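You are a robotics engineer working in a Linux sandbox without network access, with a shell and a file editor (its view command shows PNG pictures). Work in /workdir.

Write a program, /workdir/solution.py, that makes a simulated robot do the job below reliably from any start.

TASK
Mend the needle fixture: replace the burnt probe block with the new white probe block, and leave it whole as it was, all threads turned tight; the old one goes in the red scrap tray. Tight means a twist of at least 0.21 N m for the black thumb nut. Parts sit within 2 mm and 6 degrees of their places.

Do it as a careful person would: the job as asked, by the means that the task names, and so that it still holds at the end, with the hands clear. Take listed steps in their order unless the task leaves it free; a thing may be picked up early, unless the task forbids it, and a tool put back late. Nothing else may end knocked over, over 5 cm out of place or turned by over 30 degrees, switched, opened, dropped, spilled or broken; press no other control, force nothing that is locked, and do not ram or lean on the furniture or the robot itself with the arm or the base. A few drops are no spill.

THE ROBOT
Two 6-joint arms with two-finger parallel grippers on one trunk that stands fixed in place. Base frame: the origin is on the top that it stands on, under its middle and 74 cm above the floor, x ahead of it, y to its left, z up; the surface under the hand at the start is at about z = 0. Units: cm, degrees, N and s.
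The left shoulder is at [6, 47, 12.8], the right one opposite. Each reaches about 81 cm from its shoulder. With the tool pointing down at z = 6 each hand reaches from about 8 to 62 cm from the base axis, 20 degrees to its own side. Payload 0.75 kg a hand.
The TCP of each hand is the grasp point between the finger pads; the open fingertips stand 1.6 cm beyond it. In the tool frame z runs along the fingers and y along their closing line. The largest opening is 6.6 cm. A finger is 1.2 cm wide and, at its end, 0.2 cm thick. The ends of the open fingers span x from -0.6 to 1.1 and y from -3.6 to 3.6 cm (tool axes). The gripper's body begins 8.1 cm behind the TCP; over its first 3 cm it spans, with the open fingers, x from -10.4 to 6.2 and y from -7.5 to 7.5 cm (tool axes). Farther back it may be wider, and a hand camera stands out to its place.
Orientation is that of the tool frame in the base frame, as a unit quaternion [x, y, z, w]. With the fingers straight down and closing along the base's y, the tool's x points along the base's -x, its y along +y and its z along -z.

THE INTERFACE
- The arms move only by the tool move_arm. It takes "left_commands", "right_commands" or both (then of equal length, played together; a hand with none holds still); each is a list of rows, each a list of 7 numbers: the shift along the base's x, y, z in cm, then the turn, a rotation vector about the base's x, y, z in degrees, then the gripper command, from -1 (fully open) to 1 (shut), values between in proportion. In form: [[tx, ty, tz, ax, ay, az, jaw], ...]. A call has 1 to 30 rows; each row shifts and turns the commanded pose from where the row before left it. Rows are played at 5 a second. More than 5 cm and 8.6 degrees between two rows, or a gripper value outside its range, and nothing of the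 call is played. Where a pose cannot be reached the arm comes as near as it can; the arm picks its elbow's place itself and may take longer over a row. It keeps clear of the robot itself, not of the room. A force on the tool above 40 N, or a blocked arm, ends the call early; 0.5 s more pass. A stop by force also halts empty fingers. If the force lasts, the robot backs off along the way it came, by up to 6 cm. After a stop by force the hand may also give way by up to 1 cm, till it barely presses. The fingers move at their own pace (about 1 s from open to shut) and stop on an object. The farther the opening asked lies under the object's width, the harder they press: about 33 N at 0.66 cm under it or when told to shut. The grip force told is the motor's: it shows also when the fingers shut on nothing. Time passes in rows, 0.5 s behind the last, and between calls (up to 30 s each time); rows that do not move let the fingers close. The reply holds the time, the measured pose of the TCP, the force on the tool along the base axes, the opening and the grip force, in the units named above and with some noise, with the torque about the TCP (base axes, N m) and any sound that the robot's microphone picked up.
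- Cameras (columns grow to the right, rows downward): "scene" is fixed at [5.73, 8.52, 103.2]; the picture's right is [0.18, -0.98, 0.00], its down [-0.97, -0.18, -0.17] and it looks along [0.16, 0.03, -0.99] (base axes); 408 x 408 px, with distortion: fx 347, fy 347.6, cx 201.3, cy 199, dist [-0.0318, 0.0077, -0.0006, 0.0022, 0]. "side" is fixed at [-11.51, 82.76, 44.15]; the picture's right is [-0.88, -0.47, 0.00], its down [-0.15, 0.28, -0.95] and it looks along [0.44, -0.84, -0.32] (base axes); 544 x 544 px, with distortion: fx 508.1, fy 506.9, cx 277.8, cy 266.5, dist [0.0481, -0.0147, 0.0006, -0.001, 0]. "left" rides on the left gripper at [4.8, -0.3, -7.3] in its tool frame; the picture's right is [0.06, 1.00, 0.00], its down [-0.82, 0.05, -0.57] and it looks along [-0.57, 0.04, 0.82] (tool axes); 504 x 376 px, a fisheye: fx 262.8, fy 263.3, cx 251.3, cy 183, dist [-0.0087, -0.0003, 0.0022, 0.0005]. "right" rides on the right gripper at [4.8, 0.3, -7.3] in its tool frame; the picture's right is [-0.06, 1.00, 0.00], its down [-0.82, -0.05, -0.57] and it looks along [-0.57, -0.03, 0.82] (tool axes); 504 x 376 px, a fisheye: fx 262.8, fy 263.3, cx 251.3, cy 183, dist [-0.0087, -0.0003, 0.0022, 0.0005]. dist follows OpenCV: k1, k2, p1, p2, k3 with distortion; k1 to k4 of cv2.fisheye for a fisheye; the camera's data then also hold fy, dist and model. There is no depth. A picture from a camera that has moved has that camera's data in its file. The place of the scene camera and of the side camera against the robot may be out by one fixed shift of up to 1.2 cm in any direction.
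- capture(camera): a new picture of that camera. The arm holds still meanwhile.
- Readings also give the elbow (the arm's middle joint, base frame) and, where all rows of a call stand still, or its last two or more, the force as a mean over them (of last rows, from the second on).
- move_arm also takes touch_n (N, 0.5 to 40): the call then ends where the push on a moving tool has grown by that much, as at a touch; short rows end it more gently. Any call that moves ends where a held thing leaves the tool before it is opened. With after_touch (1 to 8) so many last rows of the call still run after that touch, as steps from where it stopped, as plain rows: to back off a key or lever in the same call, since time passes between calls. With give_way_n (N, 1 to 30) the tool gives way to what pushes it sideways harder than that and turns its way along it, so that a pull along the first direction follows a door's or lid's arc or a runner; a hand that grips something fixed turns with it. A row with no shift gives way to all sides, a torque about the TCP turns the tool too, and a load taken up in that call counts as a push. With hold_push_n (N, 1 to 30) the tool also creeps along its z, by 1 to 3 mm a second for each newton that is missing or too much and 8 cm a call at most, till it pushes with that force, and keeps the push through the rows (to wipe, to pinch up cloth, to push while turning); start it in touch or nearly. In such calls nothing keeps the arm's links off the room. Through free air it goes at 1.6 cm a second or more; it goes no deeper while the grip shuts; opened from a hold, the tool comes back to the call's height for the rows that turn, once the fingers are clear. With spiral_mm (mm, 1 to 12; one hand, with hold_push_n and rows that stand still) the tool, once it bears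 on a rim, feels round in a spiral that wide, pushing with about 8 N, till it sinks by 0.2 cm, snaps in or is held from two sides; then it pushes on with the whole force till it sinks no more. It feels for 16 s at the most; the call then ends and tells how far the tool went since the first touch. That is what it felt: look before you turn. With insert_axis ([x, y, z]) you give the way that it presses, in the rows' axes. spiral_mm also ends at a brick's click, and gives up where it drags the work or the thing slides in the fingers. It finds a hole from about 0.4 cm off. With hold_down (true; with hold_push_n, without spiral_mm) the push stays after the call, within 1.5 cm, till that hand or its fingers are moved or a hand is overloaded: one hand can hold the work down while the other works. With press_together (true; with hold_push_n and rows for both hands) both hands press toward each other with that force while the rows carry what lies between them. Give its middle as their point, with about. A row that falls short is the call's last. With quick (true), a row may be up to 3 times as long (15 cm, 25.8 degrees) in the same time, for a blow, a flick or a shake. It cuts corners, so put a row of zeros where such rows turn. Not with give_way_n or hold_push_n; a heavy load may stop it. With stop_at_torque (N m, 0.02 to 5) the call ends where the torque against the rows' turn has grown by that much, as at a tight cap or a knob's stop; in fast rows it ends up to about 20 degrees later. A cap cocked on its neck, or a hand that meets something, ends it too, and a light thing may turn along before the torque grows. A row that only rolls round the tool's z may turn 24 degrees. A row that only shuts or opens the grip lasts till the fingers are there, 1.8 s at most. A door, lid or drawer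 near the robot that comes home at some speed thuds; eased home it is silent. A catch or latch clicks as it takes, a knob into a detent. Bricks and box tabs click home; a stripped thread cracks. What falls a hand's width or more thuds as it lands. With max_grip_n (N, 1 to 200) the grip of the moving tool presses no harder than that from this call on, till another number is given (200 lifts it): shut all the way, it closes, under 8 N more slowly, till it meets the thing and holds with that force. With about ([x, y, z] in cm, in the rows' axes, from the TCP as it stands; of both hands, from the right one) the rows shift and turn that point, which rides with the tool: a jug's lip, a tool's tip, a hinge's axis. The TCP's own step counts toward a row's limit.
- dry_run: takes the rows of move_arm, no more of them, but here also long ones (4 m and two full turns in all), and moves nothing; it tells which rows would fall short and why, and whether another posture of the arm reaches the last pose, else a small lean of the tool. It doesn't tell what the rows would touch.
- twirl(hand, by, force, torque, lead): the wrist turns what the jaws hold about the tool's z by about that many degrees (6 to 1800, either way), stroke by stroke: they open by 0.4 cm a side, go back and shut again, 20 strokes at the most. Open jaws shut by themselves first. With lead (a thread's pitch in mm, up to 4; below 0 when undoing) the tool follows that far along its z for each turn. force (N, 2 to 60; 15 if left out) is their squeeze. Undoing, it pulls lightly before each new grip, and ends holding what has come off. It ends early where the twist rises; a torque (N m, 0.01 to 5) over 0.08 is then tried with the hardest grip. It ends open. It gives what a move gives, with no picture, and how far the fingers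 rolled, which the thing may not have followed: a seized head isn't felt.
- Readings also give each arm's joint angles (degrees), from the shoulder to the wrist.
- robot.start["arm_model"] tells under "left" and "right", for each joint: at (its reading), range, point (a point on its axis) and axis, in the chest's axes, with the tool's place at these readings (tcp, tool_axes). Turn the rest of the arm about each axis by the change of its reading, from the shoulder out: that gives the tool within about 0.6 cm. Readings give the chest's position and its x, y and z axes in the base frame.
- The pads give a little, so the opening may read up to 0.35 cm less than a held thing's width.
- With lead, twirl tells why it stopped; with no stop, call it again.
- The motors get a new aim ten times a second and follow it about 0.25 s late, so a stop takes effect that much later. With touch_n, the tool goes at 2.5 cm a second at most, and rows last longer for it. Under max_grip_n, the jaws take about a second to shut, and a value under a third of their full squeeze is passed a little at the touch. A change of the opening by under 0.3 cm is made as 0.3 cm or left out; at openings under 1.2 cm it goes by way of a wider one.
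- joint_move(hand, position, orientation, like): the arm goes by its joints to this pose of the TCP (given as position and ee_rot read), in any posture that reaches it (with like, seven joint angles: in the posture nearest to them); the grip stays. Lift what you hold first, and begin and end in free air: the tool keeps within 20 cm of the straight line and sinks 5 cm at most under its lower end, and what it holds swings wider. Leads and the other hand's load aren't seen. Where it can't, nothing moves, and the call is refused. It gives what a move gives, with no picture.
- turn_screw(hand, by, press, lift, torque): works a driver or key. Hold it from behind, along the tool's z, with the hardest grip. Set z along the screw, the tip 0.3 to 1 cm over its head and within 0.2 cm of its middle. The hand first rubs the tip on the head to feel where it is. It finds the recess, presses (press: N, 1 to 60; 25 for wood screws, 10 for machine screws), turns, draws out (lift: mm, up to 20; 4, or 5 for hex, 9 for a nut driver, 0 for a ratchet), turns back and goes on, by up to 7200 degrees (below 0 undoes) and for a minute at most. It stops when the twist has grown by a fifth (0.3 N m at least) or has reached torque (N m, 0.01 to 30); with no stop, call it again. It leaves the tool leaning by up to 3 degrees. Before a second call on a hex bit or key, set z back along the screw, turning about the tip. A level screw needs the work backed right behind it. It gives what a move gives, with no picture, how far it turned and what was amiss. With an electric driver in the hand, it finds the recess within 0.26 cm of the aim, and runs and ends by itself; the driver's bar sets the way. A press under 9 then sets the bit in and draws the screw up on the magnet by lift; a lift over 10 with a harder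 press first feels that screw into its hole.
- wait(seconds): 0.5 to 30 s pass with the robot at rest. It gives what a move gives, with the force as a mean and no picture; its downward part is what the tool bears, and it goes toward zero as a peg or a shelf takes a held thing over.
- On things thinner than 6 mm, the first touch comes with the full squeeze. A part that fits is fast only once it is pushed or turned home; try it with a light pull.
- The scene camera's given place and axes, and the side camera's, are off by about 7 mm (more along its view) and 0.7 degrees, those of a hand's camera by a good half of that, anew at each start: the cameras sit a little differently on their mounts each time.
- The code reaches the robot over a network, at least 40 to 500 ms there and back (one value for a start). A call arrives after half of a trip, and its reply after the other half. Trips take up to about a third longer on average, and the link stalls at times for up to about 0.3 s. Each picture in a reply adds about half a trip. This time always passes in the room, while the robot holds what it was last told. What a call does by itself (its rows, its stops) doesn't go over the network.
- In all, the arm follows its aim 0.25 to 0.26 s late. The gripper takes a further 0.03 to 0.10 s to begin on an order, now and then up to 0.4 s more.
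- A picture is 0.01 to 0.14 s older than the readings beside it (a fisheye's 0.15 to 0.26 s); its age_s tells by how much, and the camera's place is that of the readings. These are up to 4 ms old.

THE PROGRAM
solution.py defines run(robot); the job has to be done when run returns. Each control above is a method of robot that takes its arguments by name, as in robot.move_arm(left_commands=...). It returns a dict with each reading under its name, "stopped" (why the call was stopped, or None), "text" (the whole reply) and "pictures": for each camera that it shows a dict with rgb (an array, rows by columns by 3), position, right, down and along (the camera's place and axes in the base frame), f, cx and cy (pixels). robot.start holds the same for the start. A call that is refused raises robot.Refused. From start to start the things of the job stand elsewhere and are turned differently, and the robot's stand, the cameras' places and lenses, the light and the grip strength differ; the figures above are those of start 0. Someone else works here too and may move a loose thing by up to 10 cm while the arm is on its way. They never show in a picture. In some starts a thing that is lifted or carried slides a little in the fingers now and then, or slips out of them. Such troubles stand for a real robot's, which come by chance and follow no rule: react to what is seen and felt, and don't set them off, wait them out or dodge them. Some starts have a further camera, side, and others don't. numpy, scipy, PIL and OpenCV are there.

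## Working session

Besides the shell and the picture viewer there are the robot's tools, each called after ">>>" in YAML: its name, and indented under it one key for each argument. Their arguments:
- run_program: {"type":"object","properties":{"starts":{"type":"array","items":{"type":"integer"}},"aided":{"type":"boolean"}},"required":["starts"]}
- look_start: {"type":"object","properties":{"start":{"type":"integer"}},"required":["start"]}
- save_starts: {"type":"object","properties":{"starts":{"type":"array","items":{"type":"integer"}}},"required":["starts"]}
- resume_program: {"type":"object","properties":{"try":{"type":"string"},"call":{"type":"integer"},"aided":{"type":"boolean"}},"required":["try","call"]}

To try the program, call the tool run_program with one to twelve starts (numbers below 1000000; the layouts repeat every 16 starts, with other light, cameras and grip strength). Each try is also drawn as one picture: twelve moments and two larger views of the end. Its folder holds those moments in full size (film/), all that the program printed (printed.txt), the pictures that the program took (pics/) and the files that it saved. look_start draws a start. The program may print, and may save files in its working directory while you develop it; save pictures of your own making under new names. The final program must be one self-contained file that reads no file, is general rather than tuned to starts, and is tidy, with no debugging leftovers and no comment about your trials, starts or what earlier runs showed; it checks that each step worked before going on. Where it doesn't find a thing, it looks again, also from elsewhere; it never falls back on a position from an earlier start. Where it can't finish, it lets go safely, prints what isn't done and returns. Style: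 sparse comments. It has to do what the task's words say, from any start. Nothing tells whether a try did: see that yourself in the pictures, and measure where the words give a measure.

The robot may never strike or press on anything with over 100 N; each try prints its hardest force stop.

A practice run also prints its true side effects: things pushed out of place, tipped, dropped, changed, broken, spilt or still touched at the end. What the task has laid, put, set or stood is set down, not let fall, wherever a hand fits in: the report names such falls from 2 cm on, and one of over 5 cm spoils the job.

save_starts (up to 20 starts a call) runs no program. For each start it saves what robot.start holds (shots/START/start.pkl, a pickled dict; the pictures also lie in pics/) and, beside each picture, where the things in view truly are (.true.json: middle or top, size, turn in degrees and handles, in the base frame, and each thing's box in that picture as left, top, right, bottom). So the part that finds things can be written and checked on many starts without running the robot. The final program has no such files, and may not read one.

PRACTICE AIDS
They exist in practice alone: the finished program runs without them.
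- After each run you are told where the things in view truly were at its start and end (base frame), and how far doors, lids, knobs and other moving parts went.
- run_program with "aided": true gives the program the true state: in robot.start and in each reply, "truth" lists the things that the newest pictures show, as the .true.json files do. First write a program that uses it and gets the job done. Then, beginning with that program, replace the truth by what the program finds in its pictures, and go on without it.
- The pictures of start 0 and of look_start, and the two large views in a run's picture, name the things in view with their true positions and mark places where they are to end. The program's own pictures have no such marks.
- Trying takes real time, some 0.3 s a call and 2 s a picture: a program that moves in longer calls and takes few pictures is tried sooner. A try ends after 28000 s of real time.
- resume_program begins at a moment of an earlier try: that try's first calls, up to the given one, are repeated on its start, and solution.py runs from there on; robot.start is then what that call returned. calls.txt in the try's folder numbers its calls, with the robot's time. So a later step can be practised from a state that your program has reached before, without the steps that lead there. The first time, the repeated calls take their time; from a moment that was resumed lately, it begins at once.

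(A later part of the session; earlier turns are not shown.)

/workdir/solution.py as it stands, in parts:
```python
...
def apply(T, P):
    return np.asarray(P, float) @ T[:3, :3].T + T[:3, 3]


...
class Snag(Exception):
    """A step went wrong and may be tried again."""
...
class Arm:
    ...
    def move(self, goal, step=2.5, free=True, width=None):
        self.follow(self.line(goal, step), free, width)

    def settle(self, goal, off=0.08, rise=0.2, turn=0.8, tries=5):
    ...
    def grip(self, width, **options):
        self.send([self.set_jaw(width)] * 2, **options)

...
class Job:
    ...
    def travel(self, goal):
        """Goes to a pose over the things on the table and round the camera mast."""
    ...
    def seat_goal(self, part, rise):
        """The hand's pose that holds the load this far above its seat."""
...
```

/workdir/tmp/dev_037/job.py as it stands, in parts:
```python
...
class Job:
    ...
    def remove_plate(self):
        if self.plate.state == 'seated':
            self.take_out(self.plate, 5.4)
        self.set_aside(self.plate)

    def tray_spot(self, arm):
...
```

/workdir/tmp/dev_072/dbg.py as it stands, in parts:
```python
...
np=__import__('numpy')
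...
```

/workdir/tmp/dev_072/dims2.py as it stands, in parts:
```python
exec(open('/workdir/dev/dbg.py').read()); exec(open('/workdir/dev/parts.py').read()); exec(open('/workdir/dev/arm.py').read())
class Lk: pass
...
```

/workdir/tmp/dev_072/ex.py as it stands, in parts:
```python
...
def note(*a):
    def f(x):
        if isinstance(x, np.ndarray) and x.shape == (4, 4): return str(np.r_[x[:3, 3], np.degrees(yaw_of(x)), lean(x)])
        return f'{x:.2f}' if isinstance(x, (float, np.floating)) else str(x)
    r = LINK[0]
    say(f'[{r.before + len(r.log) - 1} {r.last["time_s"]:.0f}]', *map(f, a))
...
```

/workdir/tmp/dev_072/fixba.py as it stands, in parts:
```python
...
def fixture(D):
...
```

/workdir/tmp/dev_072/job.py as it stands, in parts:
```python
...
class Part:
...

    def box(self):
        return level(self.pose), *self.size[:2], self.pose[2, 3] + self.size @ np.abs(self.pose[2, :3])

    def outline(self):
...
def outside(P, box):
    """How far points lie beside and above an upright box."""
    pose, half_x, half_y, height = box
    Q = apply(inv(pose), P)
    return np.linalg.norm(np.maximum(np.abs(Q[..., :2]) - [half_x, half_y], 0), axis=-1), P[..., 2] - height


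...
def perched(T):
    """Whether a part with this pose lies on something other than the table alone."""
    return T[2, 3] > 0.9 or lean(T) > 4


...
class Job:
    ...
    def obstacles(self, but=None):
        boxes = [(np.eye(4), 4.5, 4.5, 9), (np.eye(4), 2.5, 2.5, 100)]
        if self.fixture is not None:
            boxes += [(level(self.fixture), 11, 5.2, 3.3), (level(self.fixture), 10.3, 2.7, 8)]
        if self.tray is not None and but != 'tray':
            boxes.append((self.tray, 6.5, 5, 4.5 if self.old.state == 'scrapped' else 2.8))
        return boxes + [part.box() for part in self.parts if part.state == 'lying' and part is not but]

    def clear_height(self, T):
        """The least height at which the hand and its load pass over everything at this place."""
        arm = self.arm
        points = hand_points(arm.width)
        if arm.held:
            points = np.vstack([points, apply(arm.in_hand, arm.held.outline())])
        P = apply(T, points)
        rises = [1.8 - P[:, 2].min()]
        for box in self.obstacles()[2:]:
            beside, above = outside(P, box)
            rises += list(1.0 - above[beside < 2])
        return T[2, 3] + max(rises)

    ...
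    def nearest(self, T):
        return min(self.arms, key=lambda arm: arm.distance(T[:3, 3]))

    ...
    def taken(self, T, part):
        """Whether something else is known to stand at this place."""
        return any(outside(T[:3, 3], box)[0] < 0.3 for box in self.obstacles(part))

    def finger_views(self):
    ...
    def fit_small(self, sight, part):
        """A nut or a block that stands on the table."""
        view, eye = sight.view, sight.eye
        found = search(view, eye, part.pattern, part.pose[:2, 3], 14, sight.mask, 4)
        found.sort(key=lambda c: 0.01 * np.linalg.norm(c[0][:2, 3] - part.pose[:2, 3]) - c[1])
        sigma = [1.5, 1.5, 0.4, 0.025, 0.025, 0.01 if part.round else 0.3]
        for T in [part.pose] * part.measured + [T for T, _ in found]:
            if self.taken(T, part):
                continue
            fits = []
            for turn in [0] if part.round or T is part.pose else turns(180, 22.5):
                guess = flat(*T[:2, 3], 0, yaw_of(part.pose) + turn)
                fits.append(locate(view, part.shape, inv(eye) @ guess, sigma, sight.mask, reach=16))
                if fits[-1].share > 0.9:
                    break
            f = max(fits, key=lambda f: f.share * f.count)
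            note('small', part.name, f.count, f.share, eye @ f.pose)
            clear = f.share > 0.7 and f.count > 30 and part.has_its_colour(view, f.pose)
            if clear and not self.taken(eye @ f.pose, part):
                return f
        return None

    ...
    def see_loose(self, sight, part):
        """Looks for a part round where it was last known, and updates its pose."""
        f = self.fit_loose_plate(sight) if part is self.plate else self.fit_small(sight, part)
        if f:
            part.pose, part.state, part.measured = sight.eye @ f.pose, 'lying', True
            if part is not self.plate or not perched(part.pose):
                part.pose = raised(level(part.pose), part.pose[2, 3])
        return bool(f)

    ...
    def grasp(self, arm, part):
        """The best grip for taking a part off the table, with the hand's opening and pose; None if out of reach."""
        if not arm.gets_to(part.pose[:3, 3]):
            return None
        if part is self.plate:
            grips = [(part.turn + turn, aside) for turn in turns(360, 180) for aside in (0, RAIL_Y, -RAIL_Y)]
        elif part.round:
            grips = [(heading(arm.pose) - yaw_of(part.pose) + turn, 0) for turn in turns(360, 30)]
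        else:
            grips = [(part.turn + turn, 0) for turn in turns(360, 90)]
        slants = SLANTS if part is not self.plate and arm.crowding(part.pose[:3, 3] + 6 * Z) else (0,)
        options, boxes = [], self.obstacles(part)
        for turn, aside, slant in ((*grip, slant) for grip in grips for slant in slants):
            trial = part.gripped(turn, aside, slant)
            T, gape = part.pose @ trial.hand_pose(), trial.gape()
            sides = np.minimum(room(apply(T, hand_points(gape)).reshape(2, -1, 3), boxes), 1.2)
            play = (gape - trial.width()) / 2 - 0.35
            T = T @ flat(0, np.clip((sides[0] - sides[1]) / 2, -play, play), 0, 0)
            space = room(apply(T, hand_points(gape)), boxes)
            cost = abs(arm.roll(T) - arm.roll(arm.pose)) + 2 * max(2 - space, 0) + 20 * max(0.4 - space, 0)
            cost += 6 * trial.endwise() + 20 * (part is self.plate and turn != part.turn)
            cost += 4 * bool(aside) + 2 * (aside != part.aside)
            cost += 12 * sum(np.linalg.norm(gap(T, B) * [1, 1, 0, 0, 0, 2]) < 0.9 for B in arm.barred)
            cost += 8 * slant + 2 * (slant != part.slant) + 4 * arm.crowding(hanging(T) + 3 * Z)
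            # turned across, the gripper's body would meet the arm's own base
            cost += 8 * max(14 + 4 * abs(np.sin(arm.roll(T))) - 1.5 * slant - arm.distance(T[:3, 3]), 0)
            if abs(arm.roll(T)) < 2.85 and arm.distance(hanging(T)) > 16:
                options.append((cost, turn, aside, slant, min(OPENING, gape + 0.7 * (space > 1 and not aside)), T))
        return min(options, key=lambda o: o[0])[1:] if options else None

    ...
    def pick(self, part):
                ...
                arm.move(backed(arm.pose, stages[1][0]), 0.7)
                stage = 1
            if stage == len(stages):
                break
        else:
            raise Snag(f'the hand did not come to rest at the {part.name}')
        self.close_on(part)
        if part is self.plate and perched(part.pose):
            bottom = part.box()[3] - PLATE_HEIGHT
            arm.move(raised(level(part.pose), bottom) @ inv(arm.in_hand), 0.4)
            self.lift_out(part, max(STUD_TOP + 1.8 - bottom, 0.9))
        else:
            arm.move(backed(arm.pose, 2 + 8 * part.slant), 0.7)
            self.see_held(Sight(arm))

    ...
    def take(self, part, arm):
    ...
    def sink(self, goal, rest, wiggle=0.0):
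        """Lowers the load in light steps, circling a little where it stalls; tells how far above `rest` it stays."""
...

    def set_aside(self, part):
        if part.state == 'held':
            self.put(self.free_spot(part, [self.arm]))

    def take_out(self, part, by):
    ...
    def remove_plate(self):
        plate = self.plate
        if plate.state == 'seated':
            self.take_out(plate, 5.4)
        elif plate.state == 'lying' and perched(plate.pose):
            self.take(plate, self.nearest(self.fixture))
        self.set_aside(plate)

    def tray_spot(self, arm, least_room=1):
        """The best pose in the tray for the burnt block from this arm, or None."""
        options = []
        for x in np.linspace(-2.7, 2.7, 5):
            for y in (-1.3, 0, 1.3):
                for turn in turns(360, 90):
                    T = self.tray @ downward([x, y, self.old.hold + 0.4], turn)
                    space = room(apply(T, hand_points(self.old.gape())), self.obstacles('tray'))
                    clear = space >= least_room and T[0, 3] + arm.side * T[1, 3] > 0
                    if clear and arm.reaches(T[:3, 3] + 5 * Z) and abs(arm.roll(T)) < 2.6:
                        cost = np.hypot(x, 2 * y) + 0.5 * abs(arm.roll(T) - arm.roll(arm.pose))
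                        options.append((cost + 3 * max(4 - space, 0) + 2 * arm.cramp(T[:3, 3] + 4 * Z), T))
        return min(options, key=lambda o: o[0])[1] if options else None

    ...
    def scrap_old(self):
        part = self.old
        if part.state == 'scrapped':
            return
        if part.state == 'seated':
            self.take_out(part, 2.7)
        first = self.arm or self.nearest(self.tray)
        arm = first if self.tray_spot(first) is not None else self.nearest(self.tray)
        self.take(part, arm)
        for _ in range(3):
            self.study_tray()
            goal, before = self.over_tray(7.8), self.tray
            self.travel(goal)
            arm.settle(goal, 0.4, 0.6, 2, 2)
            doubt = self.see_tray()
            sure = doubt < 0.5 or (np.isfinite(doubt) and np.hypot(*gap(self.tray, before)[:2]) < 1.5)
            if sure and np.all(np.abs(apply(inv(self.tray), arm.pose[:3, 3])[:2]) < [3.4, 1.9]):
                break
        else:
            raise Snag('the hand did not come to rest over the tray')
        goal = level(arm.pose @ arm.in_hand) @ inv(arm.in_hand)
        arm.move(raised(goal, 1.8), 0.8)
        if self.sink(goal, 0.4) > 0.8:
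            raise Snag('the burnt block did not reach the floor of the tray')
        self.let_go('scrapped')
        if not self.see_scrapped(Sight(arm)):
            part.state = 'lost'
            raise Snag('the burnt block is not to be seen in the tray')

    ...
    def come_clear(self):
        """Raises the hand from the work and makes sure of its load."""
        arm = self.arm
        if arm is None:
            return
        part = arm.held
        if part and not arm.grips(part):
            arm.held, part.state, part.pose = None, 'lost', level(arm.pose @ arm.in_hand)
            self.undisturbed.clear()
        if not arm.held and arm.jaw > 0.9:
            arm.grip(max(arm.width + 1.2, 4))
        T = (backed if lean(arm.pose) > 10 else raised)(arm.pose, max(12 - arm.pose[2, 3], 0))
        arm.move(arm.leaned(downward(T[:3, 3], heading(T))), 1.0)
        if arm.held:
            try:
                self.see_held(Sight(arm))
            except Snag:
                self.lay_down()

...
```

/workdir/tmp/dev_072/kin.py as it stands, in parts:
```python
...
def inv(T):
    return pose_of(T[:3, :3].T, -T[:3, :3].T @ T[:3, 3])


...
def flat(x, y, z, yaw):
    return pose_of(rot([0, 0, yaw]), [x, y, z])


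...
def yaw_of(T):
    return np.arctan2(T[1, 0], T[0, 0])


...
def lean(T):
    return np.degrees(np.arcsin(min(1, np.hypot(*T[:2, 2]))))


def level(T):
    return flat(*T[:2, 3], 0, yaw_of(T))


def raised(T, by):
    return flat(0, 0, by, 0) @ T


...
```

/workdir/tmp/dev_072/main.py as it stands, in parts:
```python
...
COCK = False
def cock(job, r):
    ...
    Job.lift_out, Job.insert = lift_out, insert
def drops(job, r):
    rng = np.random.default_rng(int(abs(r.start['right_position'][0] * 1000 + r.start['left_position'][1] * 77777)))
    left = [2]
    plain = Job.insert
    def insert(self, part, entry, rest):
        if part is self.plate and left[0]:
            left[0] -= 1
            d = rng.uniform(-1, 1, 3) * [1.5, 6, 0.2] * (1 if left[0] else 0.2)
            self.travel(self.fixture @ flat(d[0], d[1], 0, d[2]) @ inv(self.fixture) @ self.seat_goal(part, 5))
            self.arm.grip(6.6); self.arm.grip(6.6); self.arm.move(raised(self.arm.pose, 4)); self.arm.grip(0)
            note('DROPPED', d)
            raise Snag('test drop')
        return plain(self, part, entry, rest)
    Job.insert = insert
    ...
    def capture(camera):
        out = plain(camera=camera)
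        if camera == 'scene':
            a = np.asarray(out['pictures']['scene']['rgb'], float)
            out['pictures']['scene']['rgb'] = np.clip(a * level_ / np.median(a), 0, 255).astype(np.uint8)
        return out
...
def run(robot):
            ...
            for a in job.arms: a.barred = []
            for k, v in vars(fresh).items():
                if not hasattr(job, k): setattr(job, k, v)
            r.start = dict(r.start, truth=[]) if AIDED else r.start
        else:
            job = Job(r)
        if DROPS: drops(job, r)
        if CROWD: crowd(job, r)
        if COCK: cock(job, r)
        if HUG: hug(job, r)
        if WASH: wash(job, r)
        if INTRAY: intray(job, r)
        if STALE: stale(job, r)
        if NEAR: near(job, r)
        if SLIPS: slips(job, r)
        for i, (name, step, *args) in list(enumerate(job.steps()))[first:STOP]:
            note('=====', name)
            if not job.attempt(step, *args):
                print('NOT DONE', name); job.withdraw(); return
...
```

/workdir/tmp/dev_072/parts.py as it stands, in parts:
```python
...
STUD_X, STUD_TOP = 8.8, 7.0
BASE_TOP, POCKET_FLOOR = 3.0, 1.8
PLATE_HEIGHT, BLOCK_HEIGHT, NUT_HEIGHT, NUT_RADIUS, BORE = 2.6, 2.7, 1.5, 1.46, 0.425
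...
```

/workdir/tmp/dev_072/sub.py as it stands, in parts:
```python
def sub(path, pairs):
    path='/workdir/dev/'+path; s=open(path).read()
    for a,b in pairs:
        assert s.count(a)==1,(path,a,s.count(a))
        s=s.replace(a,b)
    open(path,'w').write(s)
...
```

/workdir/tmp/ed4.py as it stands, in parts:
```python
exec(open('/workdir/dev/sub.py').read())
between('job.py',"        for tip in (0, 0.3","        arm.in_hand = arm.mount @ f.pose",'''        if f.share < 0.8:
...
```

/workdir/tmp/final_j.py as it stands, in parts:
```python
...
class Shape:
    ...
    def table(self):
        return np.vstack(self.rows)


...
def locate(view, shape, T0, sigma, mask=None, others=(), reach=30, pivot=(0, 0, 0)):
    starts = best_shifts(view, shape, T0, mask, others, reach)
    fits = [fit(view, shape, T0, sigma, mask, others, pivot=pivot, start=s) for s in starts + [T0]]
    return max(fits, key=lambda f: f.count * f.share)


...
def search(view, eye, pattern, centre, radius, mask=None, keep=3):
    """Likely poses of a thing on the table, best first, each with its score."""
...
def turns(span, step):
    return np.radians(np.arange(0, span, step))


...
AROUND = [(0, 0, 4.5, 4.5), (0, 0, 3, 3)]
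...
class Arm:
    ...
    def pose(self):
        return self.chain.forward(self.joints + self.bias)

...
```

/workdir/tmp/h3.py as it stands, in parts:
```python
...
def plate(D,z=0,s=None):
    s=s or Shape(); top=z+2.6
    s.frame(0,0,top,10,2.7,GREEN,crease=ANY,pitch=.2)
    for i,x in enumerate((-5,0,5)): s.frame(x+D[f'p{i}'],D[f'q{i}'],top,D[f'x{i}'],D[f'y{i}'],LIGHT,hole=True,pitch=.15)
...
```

```bash
cd /workdir && python3 - <<'E'
exec(open('/workdir/dev/sub.py').read())
sub('job.py',[
('''    def clear_height(self, T):''','''    def surroundings(self, part):
        """The obstacles to a part, in detail for a small one that has fallen and may stand on or in them."""
        if part is self.plate or not part.fallen:
            return self.obstacles(part)
        F = level(self.fixture)
        boxes = self.obstacles()[:2] + [(F, 11, 5.2, BASE_TOP), (self.tray, 6.5, 5, TRAY_FLOOR)]
        for k in (-1, 1):
            boxes += [(F @ flat(5 * k, 0, 0, 0), 1.8, 1.3, 5.9), (F @ flat(STUD_X * k, 0, 0, 0), 0.3, 0.3, STUD_TOP),
                      (self.tray @ flat(6.4 * k, 0, 0, 0), 0.1, 5, 2.8),
                      (self.tray @ flat(0, 4.9 * k, 0, 0), 6.5, 0.1, 2.8)]
        others = [other for other in self.parts if other is not part and other.state != 'lost']
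        return boxes + [other.box(F @ other.seat if other.state == 'seated' else other.pose) for other in others]

    def clear_height(self, T):'''),
('''    def box(self):
        return level(self.pose), *self.size[:2], self.pose[2, 3] + self.size @ np.abs(self.pose[2, :3])
''','''    def box(self, T):
        return level(T), *self.size[:2], T[2, 3] + self.size @ np.abs(T[2, :3])
'''),
('''boxes + [part.box() for part in self.parts if part.state == 'lying' and part is not but]''',
 '''boxes + [part.box(part.pose) for part in self.parts if part.state == 'lying' and part is not but]'''),
('''part.box()[3] - PLATE_HEIGHT''','''part.box(part.pose)[3] - PLATE_HEIGHT'''),
('''        return any(outside(T[:3, 3], box)[0] < 0.3 for box in self.obstacles(part))
''','''        gaps = (outside(T[:3, 3], box) for box in self.surroundings(part))
        return any(beside < 0.3 and above < -0.9 for beside, above in gaps)
'''),
('''        """A nut or a block that stands on the table."""
        view, eye = sight.view, sight.eye
        found = search(view, eye, part.pattern, part.pose[:2, 3], 14, sight.mask, 4)
        found.sort(key=lambda c: 0.01 * np.linalg.norm(c[0][:2, 3] - part.pose[:2, 3]) - c[1])
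        sigma = [1.5, 1.5, 0.4, 0.025, 0.025, 0.01 if part.round else 0.3]
        for T in [part.pose] * part.measured + [T for T, _ in found]:
            if self.taken(T, part):
                continue
            fits = []
            for turn in [0] if part.round or T is part.pose else turns(180, 22.5):
                guess = flat(*T[:2, 3], 0, yaw_of(part.pose) + turn)
                fits.append(locate(view, part.shape, inv(eye) @ guess, sigma, sight.mask, reach=16))
''','''        """A nut or a block that stands on the table or, after a slip, on something else."""
        view, eye, (height, reach, yaws, terms) = sight.view, sight.eye, part.pattern
        found = search(view, eye, part.pattern, part.pose[:2, 3], 14, sight.mask, 4)
        for box in self.surroundings(part):
            if part.fallen and box[1] > 6 and box[2] > 2:
                pattern = height + box[3], reach, yaws, [term for term in terms if term[2] is not AROUND]
                tops = search(view, eye, pattern, box[0][:2, 3], 12, sight.mask, 8)
                found += [(raised(T, box[3]), 0.7 * score) for T, score in tops if outside(T[:3, 3], box)[0] < 0.5]
        found.sort(key=lambda c: 0.01 * np.linalg.norm(c[0][:2, 3] - part.pose[:2, 3]) - c[1])
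        for T in [part.pose] * part.measured + [T for T, _ in found]:
            if self.taken(T, part):
                continue
            tilt = 0.12 if perched(T) else 0.025
            fits, sigma = [], [1.5, 1.5, 0.4, tilt, tilt, 0.01 if part.round else 0.3]
            for turn in [0] if part.round or T is part.pose else turns(180, 22.5):
                guess = T if T is part.pose and perched(T) else flat(*T[:3, 3], yaw_of(part.pose) + turn)
                fits.append(locate(view, part.shape, inv(eye) @ guess, sigma, sight.mask, reach=16))
'''),
('''            if part is not self.plate or not perched(part.pose):
                part.pose = raised''','''            if not (perched(part.pose) and (part is self.plate or lean(part.pose) > 7)):
                part.pose = raised'''),
('''        options, boxes = [], self.obstacles(part)
''','''        options, boxes = [], self.surroundings(part)
'''),
('''    def set_aside(self, part):
        if part.state == 'held':''','''    def set_aside(self, part):
        if part.state == 'lying' and part.fallen:
            self.take(part, self.nearest(part.pose))
        if part.state == 'held':'''),
('''        plate = self.plate
        if plate.state == 'seated':
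            self.take_out(plate, 5.4)
        elif plate.state == 'lying' and perched(plate.pose):
            self.take(plate, self.nearest(self.fixture))
        self.set_aside(plate)
''','''        if self.plate.state == 'seated':
            self.take_out(self.plate, 5.4)
        self.set_aside(self.plate)
'''),
('''            arm.held, part.state, part.pose = None, 'lost', level(arm.pose @ arm.in_hand)
''','''            arm.held, part.state, part.fallen, part.pose = None, 'lost', True, level(arm.pose @ arm.in_hand)
'''),
('''self.old.hold + 0.4], turn)''','''self.old.hold + TRAY_FLOOR], turn)'''),
('''self.sink(goal, 0.4) > 0.8''','''self.sink(goal, TRAY_FLOOR) > 0.8'''),
])
sub('parts.py',[('''BASE_TOP, POCKET_FLOOR = 3.0, 1.8''','''BASE_TOP, POCKET_FLOOR, TRAY_FLOOR = 3.0, 1.8, 0.4''')])
E
cat dev/sub.py; cat dev/off.py | head -40; cat dev/replay.py | head -40; sed -n 1,72p dev/kin.py
```

```text
def sub(path, pairs):
    path='/workdir/dev/'+path; s=open(path).read()
    for a,b in pairs:
        assert s.count(a)==1,(path,a,s.count(a))
        s=s.replace(a,b)
    open(path,'w').write(s)
def between(path,a,b,new):
    path='/workdir/dev/'+path; s=open(path).read()
    assert s.count(a)==1,(a,s.count(a)); i=s.index(a); j=s.index(b,i+len(a)) if b else len(s)
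    open(path,'w').write(s[:i]+new+s[j:])
exec(open('/workdir/dev/dbg.py').read())
for f in ('parts','find','arm'): exec(open(f'/workdir/dev/{f}.py').read())
class Lk: pass
def restore(path):
    u = pickle.Unpickler(open(path, 'rb')); u.persistent_load = lambda i: Lk() if i == 'link' else globals()[i]
    return u.load()
L,R,F=restore('/workdir/runs/013_start2/mark_end.pkl')
arms={'left':L,'right':R}
c13=load('013_start2')[1]; c14=load('014_start2')[1]
def ob(c):
    a=arms[c[0]]; a.link.last=c[2]; v=View(c[1]); return v,a.pose@a.mount,finger_mask(v,inv(a.mount),a.width),a
# replay a logged run through the code of that run's time (or the current one) and collect perception inputs
import sys, copy
exec(open('/workdir/dev/dbg.py').read())
for f in ('parts','find','arm','job','ex'): exec(open(f'/workdir/dev/{f}.py').read())
class Done(Exception): pass
class Rep:
    before=0
    def __init__(s,L): s.L=L; s.start=s.last=L[0][2]; s.log=[0]
    def __getattr__(s,name):
        if name.startswith('__'): raise AttributeError(name)
        def f(**k):
            if len(s.log)>=len(s.L): raise Done
            n,k0,o=s.L[len(s.log)]; assert n==name,(n,name,len(s.log))
            s.log.append(0)
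            if 'left_position' in o: s.last=o
            return o
        return f
def truth(*a): pass
def collect(run,quiet=True):
    global note
    L=load(run)[0]; r=LINK[0]=Rep(L); job=Job(r); out=[]
    if quiet: note=lambda *a:None
    orig=job.see_fixture
    def spy(sight):
        d=dict(call=len(r.log)-1,v=sight.view,m=sight.mask,eye=sight.eye,prior=job.fixture,shut=job.plate.state=='seated',known=sight.arm.cov is not None,others=job.occluders(sight),hand=sight.arm.pose,truth=L[len(r.log)-1][2].get('truth'))
        ok=orig(sight); d['post']=inv(d['eye'])@job.fixture; d['seen']=inv(sight.eye)@job.fixture; out.append(d); return ok
    job.see_fixture=spy
    try:
        for name,step,*a in job.steps(): step(*a)
    except (Done,Snag,AssertionError) as e: print('end',repr(e),len(r.log),len(L))
    return out
def pose_of(R, p):
    T = np.eye(4)
    T[:3, :3], T[:3, 3] = R, p
    return T


def inv(T):
    return pose_of(T[:3, :3].T, -T[:3, :3].T @ T[:3, 3])


def rot(v):
    return cv2.Rodrigues(np.asarray(v, float))[0]


def rotvec(R):
    return Rot.from_matrix(R).as_rotvec()


def apply(T, P):
    return np.asarray(P, float) @ T[:3, :3].T + T[:3, 3]


def gap(A, B):
    return np.r_[A[:3, 3] - B[:3, 3], rotvec(A[:3, :3] @ B[:3, :3].T)]


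def flat(x, y, z, yaw):
    return pose_of(rot([0, 0, yaw]), [x, y, z])


def downward(p, yaw):
    return pose_of(rot([0, 0, yaw]) @ np.diag([-1., 1, -1]), p)


def yaw_of(T):
    return np.arctan2(T[1, 0], T[0, 0])


def heading(T):
    return np.arctan2(-T[0, 1], T[1, 1])


def wrap(a):
    return (a + np.pi) % (2 * np.pi) - np.pi


def lean(T):
    return np.degrees(np.arcsin(min(1, np.hypot(*T[:2, 2]))))


def level(T):
    return flat(*T[:2, 3], 0, yaw_of(T))


def raised(T, by):
    return flat(0, 0, by, 0) @ T


def backed(T, by):
    return T @ flat(0, 0, -by, 0)


def stepped(path):
    """The poses after the first, with more put in where they lie far apart."""
    poses = []
    for A, B in zip(path, path[1:]):
        d = gap(B, A)
        n = int(np.ceil(np.linalg.norm(d * [1, 1, 1.5, 19, 19, 19]) / 3.6 - 0.02))
        poses += [pose_of(B[:3, :3], B[:3, 3] - d[:3] * k / n) for k in range(n - 1, -1, -1)]
    return poses
```

```bash
cd /workdir && python3 - <<'E'
exec(open('/workdir/dev/sub.py').read())
sub('main.py',[('''        if COCK: cock(job, r)
''','''        if COCK: cock(job, r)
        if PERCH: perch(job, r)
'''),
('''def drops(job, r):''','''PERCH = 0
def perch(job, r):
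    rng = np.random.default_rng(int(abs(r.start['right_position'][0] * 1000 + r.start['left_position'][1] * 77777)) + PERCH)
    def drop(self, part):
        arm = self.arm
        k = np.sign(part.seat[0, 3])
        if part.round: d = np.array([-k * rng.uniform(1.9, 4.0), rng.uniform(-1.8, 1.8)]); rise = rng.uniform(1.8, 3.2)
        else: d = np.array([rng.uniform(-1.1, 1.1), rng.uniform(0.6, 3.2) * rng.choice([-1, 1])]); rise = rng.uniform(2.7, 5)
        goal = self.fixture @ flat(d[0], d[1], 0, 0 if part.round else rng.uniform(-0.15, 0.15)) @ inv(self.fixture) @ self.seat_goal(part, rise)
        if part.round: goal = flat(*(self.fixture[:3, :2] @ d), 0) @ self.seat_goal(part, rise)
        self.travel(raised(goal, 1.5)); arm.settle(goal, 0.2, 0.3, 1, 2)
        arm.held = None
        arm.grip(arm.width + 0.9); arm.move(raised(arm.pose, 4)); arm.move(flat(*rng.uniform(-3, 3, 2), 0, 0) @ arm.pose); arm.grip(0)
        arm.held = part
        arm.grip(6.6)
        o = r.capture(camera=arm.hand)
        F = inv(self.fixture)
        name = {'thumb nut': 'black thumb nut', 'burnt block': 'burnt probe block', 'white block': 'white probe block'}[part.name]
        arm.grip(0)
        note('DROPPED', part.name, d, rise)
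        print('dropped', part.name, d.round(1), round(rise, 1), [(apply(F, t['centre']).round(1).tolist(), t['tilt']) for t in o.get('truth', []) if t['name'] == name and 'centre' in t])
        raise Snag('test slip')
    todo = {job.nuts[0], job.old, job.new, 'nut on'}
    a, b = Job.lift_out, Job.insert
    def lift_out(self, part, by):
        a(self, part, by)
        if part in todo and part is not self.new:
            todo.remove(part); drop(self, part)
    def insert(self, part, entry, rest):
        key = 'nut on' if part.round else part
        if key in todo:
            todo.remove(key); drop(self, part)
        b(self, part, entry, rest)
    Job.lift_out, Job.insert = lift_out, insert
def drops(job, r):''')])
E
./mk.sh && sed -i 's/^PERCH = 0/PERCH = 1/' solution.py
```

```text
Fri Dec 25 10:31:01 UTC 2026
```

>>> run_program:
  starts: [0,1,2,3,4,5]
  aided: true

```text
start 0: the program ran to its end; ended at 524 s after 347 calls; force stops 0; side effects: none; picture: runs/074_start0/film.png
truly, at the start (base frame, cm): needle fixture middle [28.0, 20.5, 3.5], turned -90.0 degrees; blue probe block middle [27.7, 25.5, 3.9], turned -90.0 degrees; white probe block middle [20.7, 0.4, 2.1], turned -17.0 degrees; yellow probe block middle [27.7, 15.5, 3.9], turned -90.0 degrees; green guide plate middle [27.7, 20.5, 4.3], turned -90.0 degrees; black thumb nut middle [27.7, 29.3, 6.4], turned -90.0 degrees; black thumb nut middle [27.7, 11.7, 6.4], turned -90.0 degrees; burnt probe block middle [27.7, 20.5, 3.9], turned -90.0 degrees; red scrap tray top [21.9, -22.4, 0.4], turned -136.0 degrees; fixture leaflet middle [51.0, 3.0, 13.3], turned -94.0 degrees; red scrap tray middle [21.9, -22.4, 1.4], turned -136.0 degrees; needle bin middle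 [58.5, 57.0, 3.0], turned -90.0 degrees
truly, at the end (base frame, cm): needle fixture middle [28.0, 20.5, 3.5], turned -90.0 degrees; blue probe block middle [27.7, 25.4, 3.9], turned -90.0 degrees; white probe block middle [20.7, 0.4, 2.1], turned -17.0 degrees; yellow probe block middle [27.7, 15.4, 3.9], turned -90.0 degrees; green guide plate middle [4.2, 14.4, 1.3], turned -44.0 degrees; black thumb nut middle [9.3, 20.1, 0.8], turned -65.0 degrees; black thumb nut middle [14.0, 13.2, 0.8], turned -2.0 degrees; burnt probe block middle [35.8, 19.3, 2.1], turned -66.0 degrees; red scrap tray top [21.9, -22.4, 0.4], turned -136.0 degrees; red scrap tray middle [21.9, -22.4, 1.4], turned -136.0 degrees; needle bin middle [58.5, 57.0, 3.0], turned -90.0 degrees
dropped thumb nut [ 4.  -0.9] 1.8 [([-5.3, -1.1, 6.6], 14), ([8.6, 0.7, 6.3], 0)]
test slip
the thumb nut is not where it was
the thumb nut is not where it was
the thumb nut is not where it was
the thumb nut is not where it was
dropped burnt block [0.1 2.1] 4.9 [([1.1, 8.2, 2.1], 180)]
test slip
the fingers missed the burnt block
the fingers missed the burnt block
the fingers missed the burnt block
the fingers missed the burnt block
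the fingers missed the burnt block
NOT DONE scrap the burnt block

start 1: the program ran to its end; ended at 1060 s after 632 calls; force stops 0; side effects: none; picture: runs/074_start1/film.png
truly, at the start (base frame, cm): needle fixture middle [35.0, 8.2, 3.5], turned -101.0 degrees; blue probe block middle [35.5, 13.2, 3.9], turned -101.0 degrees; white probe block middle [13.5, -23.6, 2.1], turned -180.0 degrees; yellow probe block middle [33.7, 3.4, 3.9], turned -101.0 degrees; green guide plate middle [34.6, 8.3, 4.3], turned -101.0 degrees; black thumb nut middle [36.2, 16.9, 6.4], turned -101.0 degrees; black thumb nut middle [33.0, -0.4, 6.4], turned -101.0 degrees; burnt probe block middle [34.6, 8.3, 3.9], turned -101.0 degrees; red scrap tray top [17.7, -8.1, 0.4], turned -162.0 degrees; fixture leaflet middle [59.4, -4.6, 13.3], turned -90.0 degrees; red scrap tray middle [17.7, -8.1, 1.4], turned -162.0 degrees
truly, at the end (base frame, cm): needle fixture middle [34.7, 8.1, 3.5], turned -101.0 degrees; blue probe block middle [35.3, 13.1, 3.9], turned -101.0 degrees; white probe block middle [34.3, 8.3, 3.9], turned 79.0 degrees; yellow probe block middle [33.4, 3.3, 3.9], turned -101.0 degrees; green guide plate middle [34.3, 8.2, 4.3], turned -100.0 degrees; black thumb nut middle [36.0, 16.9, 6.4], turned -46.0 degrees; black thumb nut middle [32.7, -0.4, 6.4], turned 25.0 degrees; burnt probe block middle [17.5, -8.0, 2.5], turned -72.0 degrees; red scrap tray top [17.7, -8.1, 0.4], turned -162.0 degrees; needle bin middle [63.5, 52.0, 3.0], turned -90.0 degrees; red scrap tray middle [17.7, -8.1, 1.4], turned -162.0 degrees
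dropped thumb nut [2.2 1.7] 2.2 [([-6.6, 1.8, 6.4], 0), ([8.8, -0.1, 6.4], 0)]
test slip
dropped burnt block [-0.   2.3] 4.9 [([0.0, 2.2, 5.1], 0)]
test slip
dropped white block [-0.8 -1. ] 2.7 [([-0.9, -1.1, 5.1], 0)]
test slip
the white block is not where it was put
the white block is not where it was
the white block is not where it was
the white block is not where it was
dropped thumb nut [3. 0.] 2.9 [([-5.8, -0.1, 6.7], 0), ([31.6, -20.1, 0.7], 0)]
test slip
nut tightened to 0.40 N m as read
nut tightened to 0.42 N m as read
elbow -48.52 48.62
ALL DONE [34.7  8.3] [17.8 -8.2] [34.4  8.3]

start 2: the program ran to its end; ended at 648 s after 449 calls; force stops 0; side effects: none; picture: runs/074_start2/film.png
truly, at the start (base frame, cm): needle fixture middle [31.6, 3.8, 3.5], turned -90.0 degrees; blue probe block middle [31.3, 8.8, 3.9], turned -90.0 degrees; white probe block middle [24.2, -23.4, 2.1], turned 140.0 degrees; yellow probe block middle [31.3, -1.2, 3.9], turned -90.0 degrees; green guide plate middle [31.3, 3.8, 4.3], turned -90.0 degrees; black thumb nut middle [31.3, 12.6, 6.4], turned -90.0 degrees; black thumb nut middle [31.3, -5.0, 6.4], turned -90.0 degrees; burnt probe block middle [31.3, 3.8, 3.9], turned -90.0 degrees; red scrap tray top [13.7, -6.3, 0.4], turned -112.0 degrees; fixture leaflet middle [55.7, -12.8, 13.3], turned -106.0 degrees; red scrap tray middle [13.7, -6.3, 1.4], turned -112.0 degrees
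truly, at the end (base frame, cm): needle fixture middle [31.5, 3.8, 3.5], turned -91.0 degrees; blue probe block middle [31.3, 8.8, 3.9], turned -91.0 degrees; white probe block middle [31.1, 3.6, 4.3], turned 52.0 degrees; yellow probe block middle [31.1, -1.2, 3.9], turned -91.0 degrees; green guide plate middle [8.5, 17.9, 1.3], turned -106.0 degrees; black thumb nut middle [19.6, 23.1, 0.8], turned -78.0 degrees; black thumb nut middle [25.1, -19.0, 0.8], turned -94.0 degrees; burnt probe block middle [13.5, -6.2, 2.5], turned -21.0 degrees; red scrap tray top [13.7, -6.3, 0.4], turned -112.0 degrees; needle bin middle [63.5, 42.0, 3.0], turned -90.0 degrees; fixture leaflet middle [55.7, -12.8, 13.3], turned -106.0 degrees; red scrap tray middle [13.7, -6.3, 1.4], turned -112.0 degrees
dropped thumb nut [ 3.9 -0.8] 1.9 [([-4.9, -1.5, 6.6], 15), ([8.7, 0.2, 6.4], 0)]
test slip
the thumb nut is not where it was
the thumb nut is not where it was
dropped burnt block [-0.5  1.9] 4.6 [([-0.8, 1.4, 5.1], 0)]
test slip
dropped white block [0.4 0.9] 4.6 [([-0.8, -1.9, 4.3], 90)]
test slip
the hand has come down on something
the fingers missed the white block
the fingers missed the white block
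the fingers missed the white block
the fingers missed the white block
NOT DONE fit the white block

start 3: the program ran to its end; ended at 470 s after 316 calls; force stops 0; side effects: none; picture: runs/074_start3/film.png
truly, at the start (base frame, cm): needle fixture middle [30.1, 7.6, 3.5], turned -97.0 degrees; blue probe block middle [30.3, 12.6, 3.9], turned -97.0 degrees; white probe block middle [17.9, -17.5, 2.1], turned -36.0 degrees; yellow probe block middle [29.1, 2.6, 3.9], turned -97.0 degrees; green guide plate middle [29.7, 7.6, 4.3], turned -97.0 degrees; black thumb nut middle [30.8, 16.3, 6.4], turned -97.0 degrees; black thumb nut middle [28.7, -1.1, 6.4], turned -97.0 degrees; burnt probe block middle [29.7, 7.6, 3.9], turned -97.0 degrees; red scrap tray top [3.0, -12.2, 0.4], turned -2.0 degrees; fixture leaflet middle [51.0, 1.0, 13.3], turned -97.0 degrees; red scrap tray middle [3.0, -12.2, 1.4], turned -2.0 degrees
truly, at the end (base frame, cm): needle fixture middle [30.1, 7.6, 3.5], turned -97.0 degrees; blue probe block middle [30.3, 12.6, 3.9], turned -97.0 degrees; white probe block middle [15.9, -3.4, 2.1], turned -81.0 degrees; yellow probe block middle [29.1, 2.6, 3.9], turned -97.0 degrees; green guide plate middle [22.3, 27.6, 1.3], turned -172.0 degrees; black thumb nut middle [15.1, 17.5, 0.8], turned -71.0 degrees; black thumb nut middle [24.7, -14.6, 0.8], turned -93.0 degrees; burnt probe block middle [30.3, 7.9, 4.5], turned -101.0 degrees; red scrap tray top [3.0, -12.2, 0.4], turned -2.0 degrees; needle bin middle [58.5, 47.0, 3.0], turned -90.0 degrees; red scrap tray middle [3.0, -12.2, 1.4], turned -2.0 degrees
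dropped thumb nut [3.5 0. ] 2.9 [([-4.4, 0.2, 6.7], 0), ([9.4, 1.1, 6.4], 0)]
test slip
dropped burnt block [-0.2  2.3] 2.9 [([0.8, 2.3, 5.1], 0)]
test slip
the hand has come down on something
the hand has come down on something
the hand has come down on something
the hand has come down on something
the fingers missed the burnt block
NOT DONE scrap the burnt block

start 4: the program ran to its end; ended at 1002 s after 664 calls; force stops 0; side effects: none; picture: runs/074_start4/film.png
truly, at the start (base frame, cm): needle fixture middle [33.9, 5.7, 3.5], turned -92.0 degrees; blue probe block middle [33.8, 10.7, 3.9], turned -92.0 degrees; white probe block middle [26.6, -15.9, 2.1], turned -54.0 degrees; yellow probe block middle [33.4, 0.8, 3.9], turned -92.0 degrees; green guide plate middle [33.6, 5.8, 4.3], turned -92.0 degrees; black thumb nut middle [34.0, 14.5, 6.4], turned -92.0 degrees; black thumb nut middle [33.2, -3.0, 6.4], turned -92.0 degrees; burnt probe block middle [33.6, 5.8, 3.9], turned -92.0 degrees; red scrap tray top [19.1, -2.9, 0.4], turned 69.0 degrees; fixture leaflet middle [53.8, 6.8, 13.3], turned -88.0 degrees; red scrap tray middle [19.1, -2.9, 1.4], turned 69.0 degrees
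truly, at the end (base frame, cm): needle fixture middle [33.9, 5.7, 3.5], turned -93.0 degrees; blue probe block middle [33.8, 10.7, 3.9], turned -93.0 degrees; white probe block middle [19.8, 11.5, 2.1], turned -92.0 degrees; yellow probe block middle [33.3, 0.7, 3.9], turned -93.0 degrees; green guide plate middle [3.8, 18.7, 1.3], turned -92.0 degrees; black thumb nut middle [22.1, 25.5, 0.8], turned -67.0 degrees; black thumb nut middle [28.9, -16.2, 0.8], turned -107.0 degrees; burnt probe block middle [19.1, -2.9, 2.5], turned -111.0 degrees; red scrap tray top [19.1, -2.9, 0.4], turned 69.0 degrees; needle bin middle [63.5, 47.0, 3.0], turned -90.0 degrees; fixture leaflet middle [53.8, 6.8, 13.3], turned -88.0 degrees
dropped thumb nut [ 3.4 -0.6] 2.5 [([-5.1, -1.0, 6.6], 22), ([9.0, 0.1, 6.4], 0)]
test slip
the thumb nut is not where it was
the thumb nut is not where it was
dropped burnt block [-0.2 -1.9] 3.4 [([0.1, -2.1, 5.1], 0)]
test slip
dropped white block [ 0.6 -1.1] 3.4 [([0.8, -1.2, 5.1], 0)]
test slip
the white block does not go onto its seat
the white block does not go onto its seat
the white block does not go onto its seat
the white block does not go onto its seat
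the white block does not go onto its seat
NOT DONE fit the white block

start 5: the program ran to its end; ended at 1119 s after 612 calls; force stops 0; side effects: none; picture: runs/074_start5/film.png
truly, at the start (base frame, cm): needle fixture middle [34.2, 1.5, 3.5], turned -98.0 degrees; blue probe block middle [34.5, 6.5, 3.9], turned -98.0 degrees; white probe block middle [32.5, -21.9, 2.1], turned 46.0 degrees; yellow probe block middle [33.1, -3.4, 3.9], turned -98.0 degrees; green guide plate middle [33.8, 1.5, 4.3], turned -98.0 degrees; black thumb nut middle [35.0, 10.3, 6.4], turned -98.0 degrees; black thumb nut middle [32.6, -7.2, 6.4], turned -98.0 degrees; burnt probe block middle [33.8, 1.5, 3.9], turned -98.0 degrees; red scrap tray top [15.9, -15.3, 0.4], turned -125.0 degrees; red scrap tray middle [15.9, -15.3, 1.4], turned -125.0 degrees; fixture leaflet middle [54.7, -8.0, 13.3], turned -89.0 degrees
truly, at the end (base frame, cm): needle fixture middle [33.8, 1.6, 3.5], turned -96.0 degrees; blue probe block middle [34.0, 6.6, 3.9], turned -96.0 degrees; white probe block middle [33.5, 1.7, 3.9], turned -96.0 degrees; yellow probe block middle [32.9, -3.3, 3.9], turned -96.0 degrees; green guide plate middle [33.4, 1.7, 4.3], turned -96.0 degrees; black thumb nut middle [34.5, 10.4, 6.4], turned -134.0 degrees; black thumb nut middle [32.5, -7.1, 6.4], turned 86.0 degrees; burnt probe block middle [15.8, -15.7, 2.5], turned -35.0 degrees; red scrap tray top [15.9, -15.3, 0.4], turned -125.0 degrees; needle bin middle [58.5, 42.0, 3.0], turned -90.0 degrees; red scrap tray middle [15.9, -15.3, 1.4], turned -125.0 degrees; fixture leaflet middle [54.7, -8.0, 13.3], turned -89.0 degrees
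dropped thumb nut [ 2.  -0.1] 2.4 [([-6.9, 0.1, 6.6], 15), ([8.7, 0.0, 6.4], 0)]
test slip
the thumb nut is not where it was
dropped burnt block [0.7 1.1] 4.0 [([0.9, 1.4, 5.1], 0)]
test slip
dropped white block [1.1 2.4] 3.8 [([1.1, 2.7, 5.1], 0)]
test slip
dropped thumb nut [ 3.4 -0.6] 2.6 [([-5.6, -0.6, 6.6], 19), ([25.8, -26.0, 0.8], 0)]
test slip
nut tightened to 0.39 N m as read
nut tightened to 0.42 N m as read
elbow -48.41 48.72
ALL DONE [33.4  1.6] [ 15.7 -15.6] [33.1  1.6]
```

```bash
cd /workdir && awk '/DROPPED burnt/,0' runs/074_start3/notes.txt | grep -v "followed\|lift " | head -50 | cut -c1-200; echo ------; awk '/DROPPED white/,0' runs/074_start4/notes.txt | grep -v "followed\|lift " | head -60 | cut -c1-220
```

```text
[253 401] DROPPED burnt block [-0.24  2.33] 2.87
[253 401] SNAG test slip
      truth needl[30.1, 7.6, 3.5]-97/0 white[15.9, -3.4, 2.1]-81/0 green[22.3, 27.6, 1.3]-172/0 black[15.1, 17.5, 0.8]-71/0 black[24.7, -14.6, 0.8]-93/0 burnt[32.0, 7.3, 5.1]-98/0
[259 407] learn [ 0.04  0.02 -0.03 -0.09  0.17  0.  ]
[259 407] see 276 0.94 [ 29.81   8.35   0.03 -96.31   0.18] [0.02 0.01 0.02]
[261 408] learn [-0.02 -0.01  0.01 -0.16  0.13 -0.05]
[261 408] see 259 0.97 [ 29.81   8.37  -0.   -96.25   0.2 ] [0.02 0.01 0.02]
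[261 408] seated 87 0.77 [ 0.16 -0.05 -0.05  0.18 -0.33 -0.3 ]
[264 412] learn [-0.05  0.04 -0.03 -0.12  0.12  0.05]
[264 412] see 276 0.95 [ 29.86   8.33   0.03 -96.32   0.16] [0.02 0.01 0.02]
[266 414] learn [-0.03 -0.    0.03 -0.03  0.08  0.08]
[266 414] see 251 1.00 [ 29.84   8.34  -0.03 -96.37   0.08] [0.01 0.01 0.01]
[268 416] SNAG the hand has come down on something
      truth needl[30.1, 7.6, 3.5]-97/0 white[15.9, -3.4, 2.1]-81/0 green[22.3, 27.6, 1.3]-172/0 black[15.1, 17.5, 0.8]-71/0 black[24.7, -14.6, 0.8]-93/0 burnt[32.4, 7.2, 5.3]-97/15
[273 421] learn [-0.02 -0.03 -0.04 -0.11  0.08 -0.01]
[273 421] see 283 0.98 [ 29.85   8.38   0.04 -96.31   0.13] [0.02 0.01 0.02]
[275 423] learn [-0.02  0.03  0.01  0.02  0.08 -0.02]
[275 423] see 247 0.98 [ 29.84   8.3   -0.01 -96.3    0.08] [0.01 0.01 0.01]
[276 424] SNAG the hand has come down on something
      truth needl[30.1, 7.6, 3.5]-97/0 white[15.9, -3.4, 2.1]-81/0 green[22.3, 27.6, 1.3]-172/0 black[15.1, 17.5, 0.8]-71/0 black[24.7, -14.6, 0.8]-93/0 burnt[32.5, 7.1, 5.3]-98/17
[281 429] learn [-0.01 -0.01 -0.03 -0.06  0.1  -0.01]
[281 429] see 278 0.96 [ 29.85   8.36   0.03 -96.31   0.11] [0.02 0.01 0.02]
[283 431] learn [-0.04  0.04  0.04  0.07  0.08  0.02]
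[283 431] see 249 0.98 [ 29.86   8.29  -0.03 -96.35   0.1 ] [0.01 0.01 0.01]
[284 432] SNAG the hand has come down on something
      truth needl[30.1, 7.6, 3.5]-97/0 white[15.9, -3.4, 2.1]-81/0 green[22.3, 27.6, 1.3]-172/0 black[15.1, 17.5, 0.8]-71/0 black[24.7, -14.6, 0.8]-93/0 burnt[32.5, 7.0, 5.3]-98/14
[289 436] learn [ 0.    0.01 -0.02 -0.07  0.1   0.02]
[289 436] see 274 0.95 [ 29.84   8.34   0.02 -96.35   0.12] [0.02 0.01 0.02]
[291 439] learn [-0.01  0.02  0.03  0.    0.01  0.11]
[291 439] see 250 0.99 [ 29.82   8.31  -0.03 -96.45   0.01] [0.01 0.01 0.01]
[292 440] SNAG the hand has come down on something
      truth needl[30.1, 7.6, 3.5]-97/0 white[15.9, -3.4, 2.1]-81/0 green[22.3, 27.6, 1.3]-172/0 black[15.1, 17.5, 0.8]-71/0 black[24.7, -14.6, 0.8]-93/0 burnt[32.4, 6.7, 5.1]-98/4
[297 444] learn [ 0.    0.01 -0.02 -0.06  0.08  0.07]
[297 444] see 273 0.94 [ 29.83   8.34   0.02 -96.42   0.09] [0.02 0.01 0.02]
[299 447] learn [-0.02  0.02  0.02 -0.06  0.08  0.09]
[299 447] see 229 0.93 [ 29.84   8.33  -0.02 -96.44   0.1 ] [0.01 0.01 0.02]
[304 452] learn [ 0.01 -0.01  0.01 -0.04 -0.02 -0.02]
[304 452] see 233 0.97 [ 29.8    8.35  -0.01 -96.33   0.04] [0.01 0.01 0.01]
[312 462] SNAG the fingers missed the burnt block
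      truth needl[30.1, 7.6, 3.5]-97/0 white[15.9, -3.4, 2.1]-81/0 green[22.3, 27.6, 1.3]-172/0 black[15.1, 17.5, 0.8]-71/0 black[24.7, -14.6, 0.8]-93/0 burnt[30.0, 7.9, 4.6]-98/52
------
[336 509] DROPPED white block [ 0.58 -1.1 ] 3.44
[336 509] SNAG test slip
      truth needl[33.9, 5.7, 3.5]-93/0 white[32.3, 5.3, 5.1]-101/0 green[3.8, 18.7, 1.3]-92/0 black[22.1, 25.5, 0.8]-67/0 black[28.9, -16.2, 0.8]-107/0 burnt[19.1, -2.9, 2.5]-111/0
[342 514] learn [ 0.04  0.05 -0.02 -0.19  0.18  0.  ]
[342 514] see 280 0.95 [ 33.6    6.04   0.02 -92.94   0.25] [0.02 0.01 0.02]
[344 516] learn [-0.01 -0.01  0.   -0.19  0.23  0.02]
[344 516] see 266 0.99 [ 33.6    6.04  -0.   -92.95   0.29] [0.02 0.01 0.02]
[344 516] seated 74 0.67 [ 0.09 -0.03  0.42  0.55  0.09 -0.18]
[347 520] learn [ 0.02  0.03 -0.02 -0.19  0.2  -0.08]
[347 520] see 228 0.96 [ 33.59   6.02   0.02 -92.87   0.26] [0.02 0.01 0.02]
[349 522] learn [ 0.04 -0.01 -0.01 -0.09  0.18  0.02]
[349 522] see 207 0.97 [ 33.55   6.01   0.01 -92.94   0.2 ] [0.02 0.01 0.02]
[349 522] seated 73 0.63 [-0.03 -0.13  0.97  0.11  0.22  0.09]
[352 525] learn [-0.   -0.01  0.01 -0.14  0.13 -0.02]
[352 525] see 281 0.95 [ 33.58   6.04  -0.01 -92.9    0.18] [0.02 0.01 0.02]
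[354 528] learn [-0.01 -0.    0.   -0.09  0.07  0.06]
[354 528] see 251 0.99 [ 33.57   6.01   0.   -92.98   0.1 ] [0.01 0.01 0.01]
[358 531] learn [-0.   -0.01 -0.01  0.05  0.04  0.03]
[358 531] see 239 0.97 [ 33.56   6.     0.01 -92.96   0.06] [0.01 0.01 0.01]
[364 539] tipped 0.52 0.77
[364 539] held 55 0.77 [-0.81  0.06 -0.42 -0.1   0.03  0.14]
[366 541] tipped 0.65 0.93
[366 541] held 63 0.93 [-0.54 -0.01 -0.97 -0.03  1.77  0.18]
[366 541] learn [ 0.    0.01 -0.02 -0.05  0.    0.  ]
[366 541] see 143 1.00 [ 33.59   6.01   0.02 -92.91   0.05] [0.02 0.01 0.02]
[368 542] tipped 0.71 0.83
[368 542] held 55 0.83 [-0.44  0.04 -1.24 -0.18  2.08  0.57]
[368 542] learn [ 0.01  0.02  0.01 -0.05 -0.    0.08]
[368 542] see 138 0.97 [ 33.58   5.99  -0.01 -92.99   0.05] [0.01 0.01 0.01]
[368 542] line up 0.23 3.58 [-0.14  0.18  0.38 -0.15 -0.14 -0.31]
[370 544] held 58 0.91 [-0.42  0.05 -1.29 -0.18  2.08  0.61]
[370 544] learn [0.02 0.01 0.01 0.01 0.01 0.07]
[370 544] see 136 0.98 [ 33.56   5.99  -0.01 -93.03   0.02] [0.01 0.01 0.01]
[370 544] line up 0.11 3.21 [-0.02 -0.1   0.01 -0.08  0.04 -0.31]
[374 548] held 59 0.91 [-0.42  0.05 -1.3  -0.18  2.08  0.64]
[374 548] learn [-0.    0.    0.    0.02 -0.06 -0.07]
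[374 548] see 146 1.00 [ 33.57   5.99   0.   -92.9    0.06] [0.01 0.01 0.01]
[374 548] line up 0.18 1.66 [ 0.16 -0.05  0.11 -0.02 -0.1   0.14]
[378 552] held 59 0.93 [-0.47  0.02 -1.23 -0.18  2.09  0.7 ]
[378 552] learn [ 0.02 -0.   -0.01 -0.05 -0.02 -0.04]
[378 552] see 146 1.00 [ 33.56   6.     0.01 -92.91   0.05] [0.01 0.01 0.01]
[378 552] line up 0.24 1.16 [-0.17  0.12 -0.39  0.56  0.57  0.08]
[382 556] held 61 0.95 [-0.45  0.03 -1.24 -0.19  2.08  0.77]
[382 556] learn [ 0.01 -0.05  0.09 -0.2  -0.13  0.03]
[382 556] see 146 1.00 [ 33.54   6.07  -0.09 -92.95   0.23] [0.01 0.01 0.01]
[382 556] line up 0.13 1.65 [ 0.1  -0.05  0.1  -0.41 -0.16  0.15]
[385 559] held 61 0.95 [-0.45  0.02 -1.24 -0.19  2.08  0.81]
[385 559] learn [-0.01  0.02 -0.01 -0.06 -0.1   0.06]
[385 559] see 137 1.00 [ 33.56   5.99   0.01 -92.97   0.11] [0.01 0.01 0.01]
[385 559] line up 0.12 1.52 [-0.06  0.09 -0.02  0.31  0.25 -0.08]
[389 563] held 63 0.97 [-0.45  0.02 -1.25 -0.19  2.08  0.89]
[389 563] learn [ 0.01  0.02 -0.01  0.02 -0.06  0.02]
[389 563] see 145 1.00 [ 33.54   5.98   0.01 -92.94   0.06] [0.01 0.01 0.01]
[389 563] line up 0.10 1.53 [ 0.07 -0.06 -0.02 -0.12 -0.03 -0.21]
[390 564] sink 0 0.78 [ 0.09 -0.05  1.12 -0.37 -0.1   0.07] [ 0.5 -1.3  1.3]
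[391 566] sink 0 0.12 [ 0.04 -0.03  0.76 -0.4  -0.26  0.35] [ 0.2  0.3 11.5]
[392 570] sink 1 0.31 [ 0.04 -0.04  0.77 -0.4  -0.26  0.36] [-3.4  4.6  3.1]
[393 573] sink 2 0.32 [-0.   -0.02  0.76 -0.47 -0.16  0.03] [ 1.1 -0.1  5.5]
[394 577] sink 3 0.31 [-0.   -0.03  0.75 -0.46  0.   -0.04] [-0.3  0.9  6.3]
      truth needl[33.9, 5.7, 3.5]-93/0 white[33.5, 5.8, 4.6]-93/2 green[3.8, 18.7, 1.3]-92/0 black[22.1, 25.5, 0.8]-67/0 black[28.9, -16.2, 0.8]-107/0 burnt[19.1, -2.9, 2.5]-111/0
```

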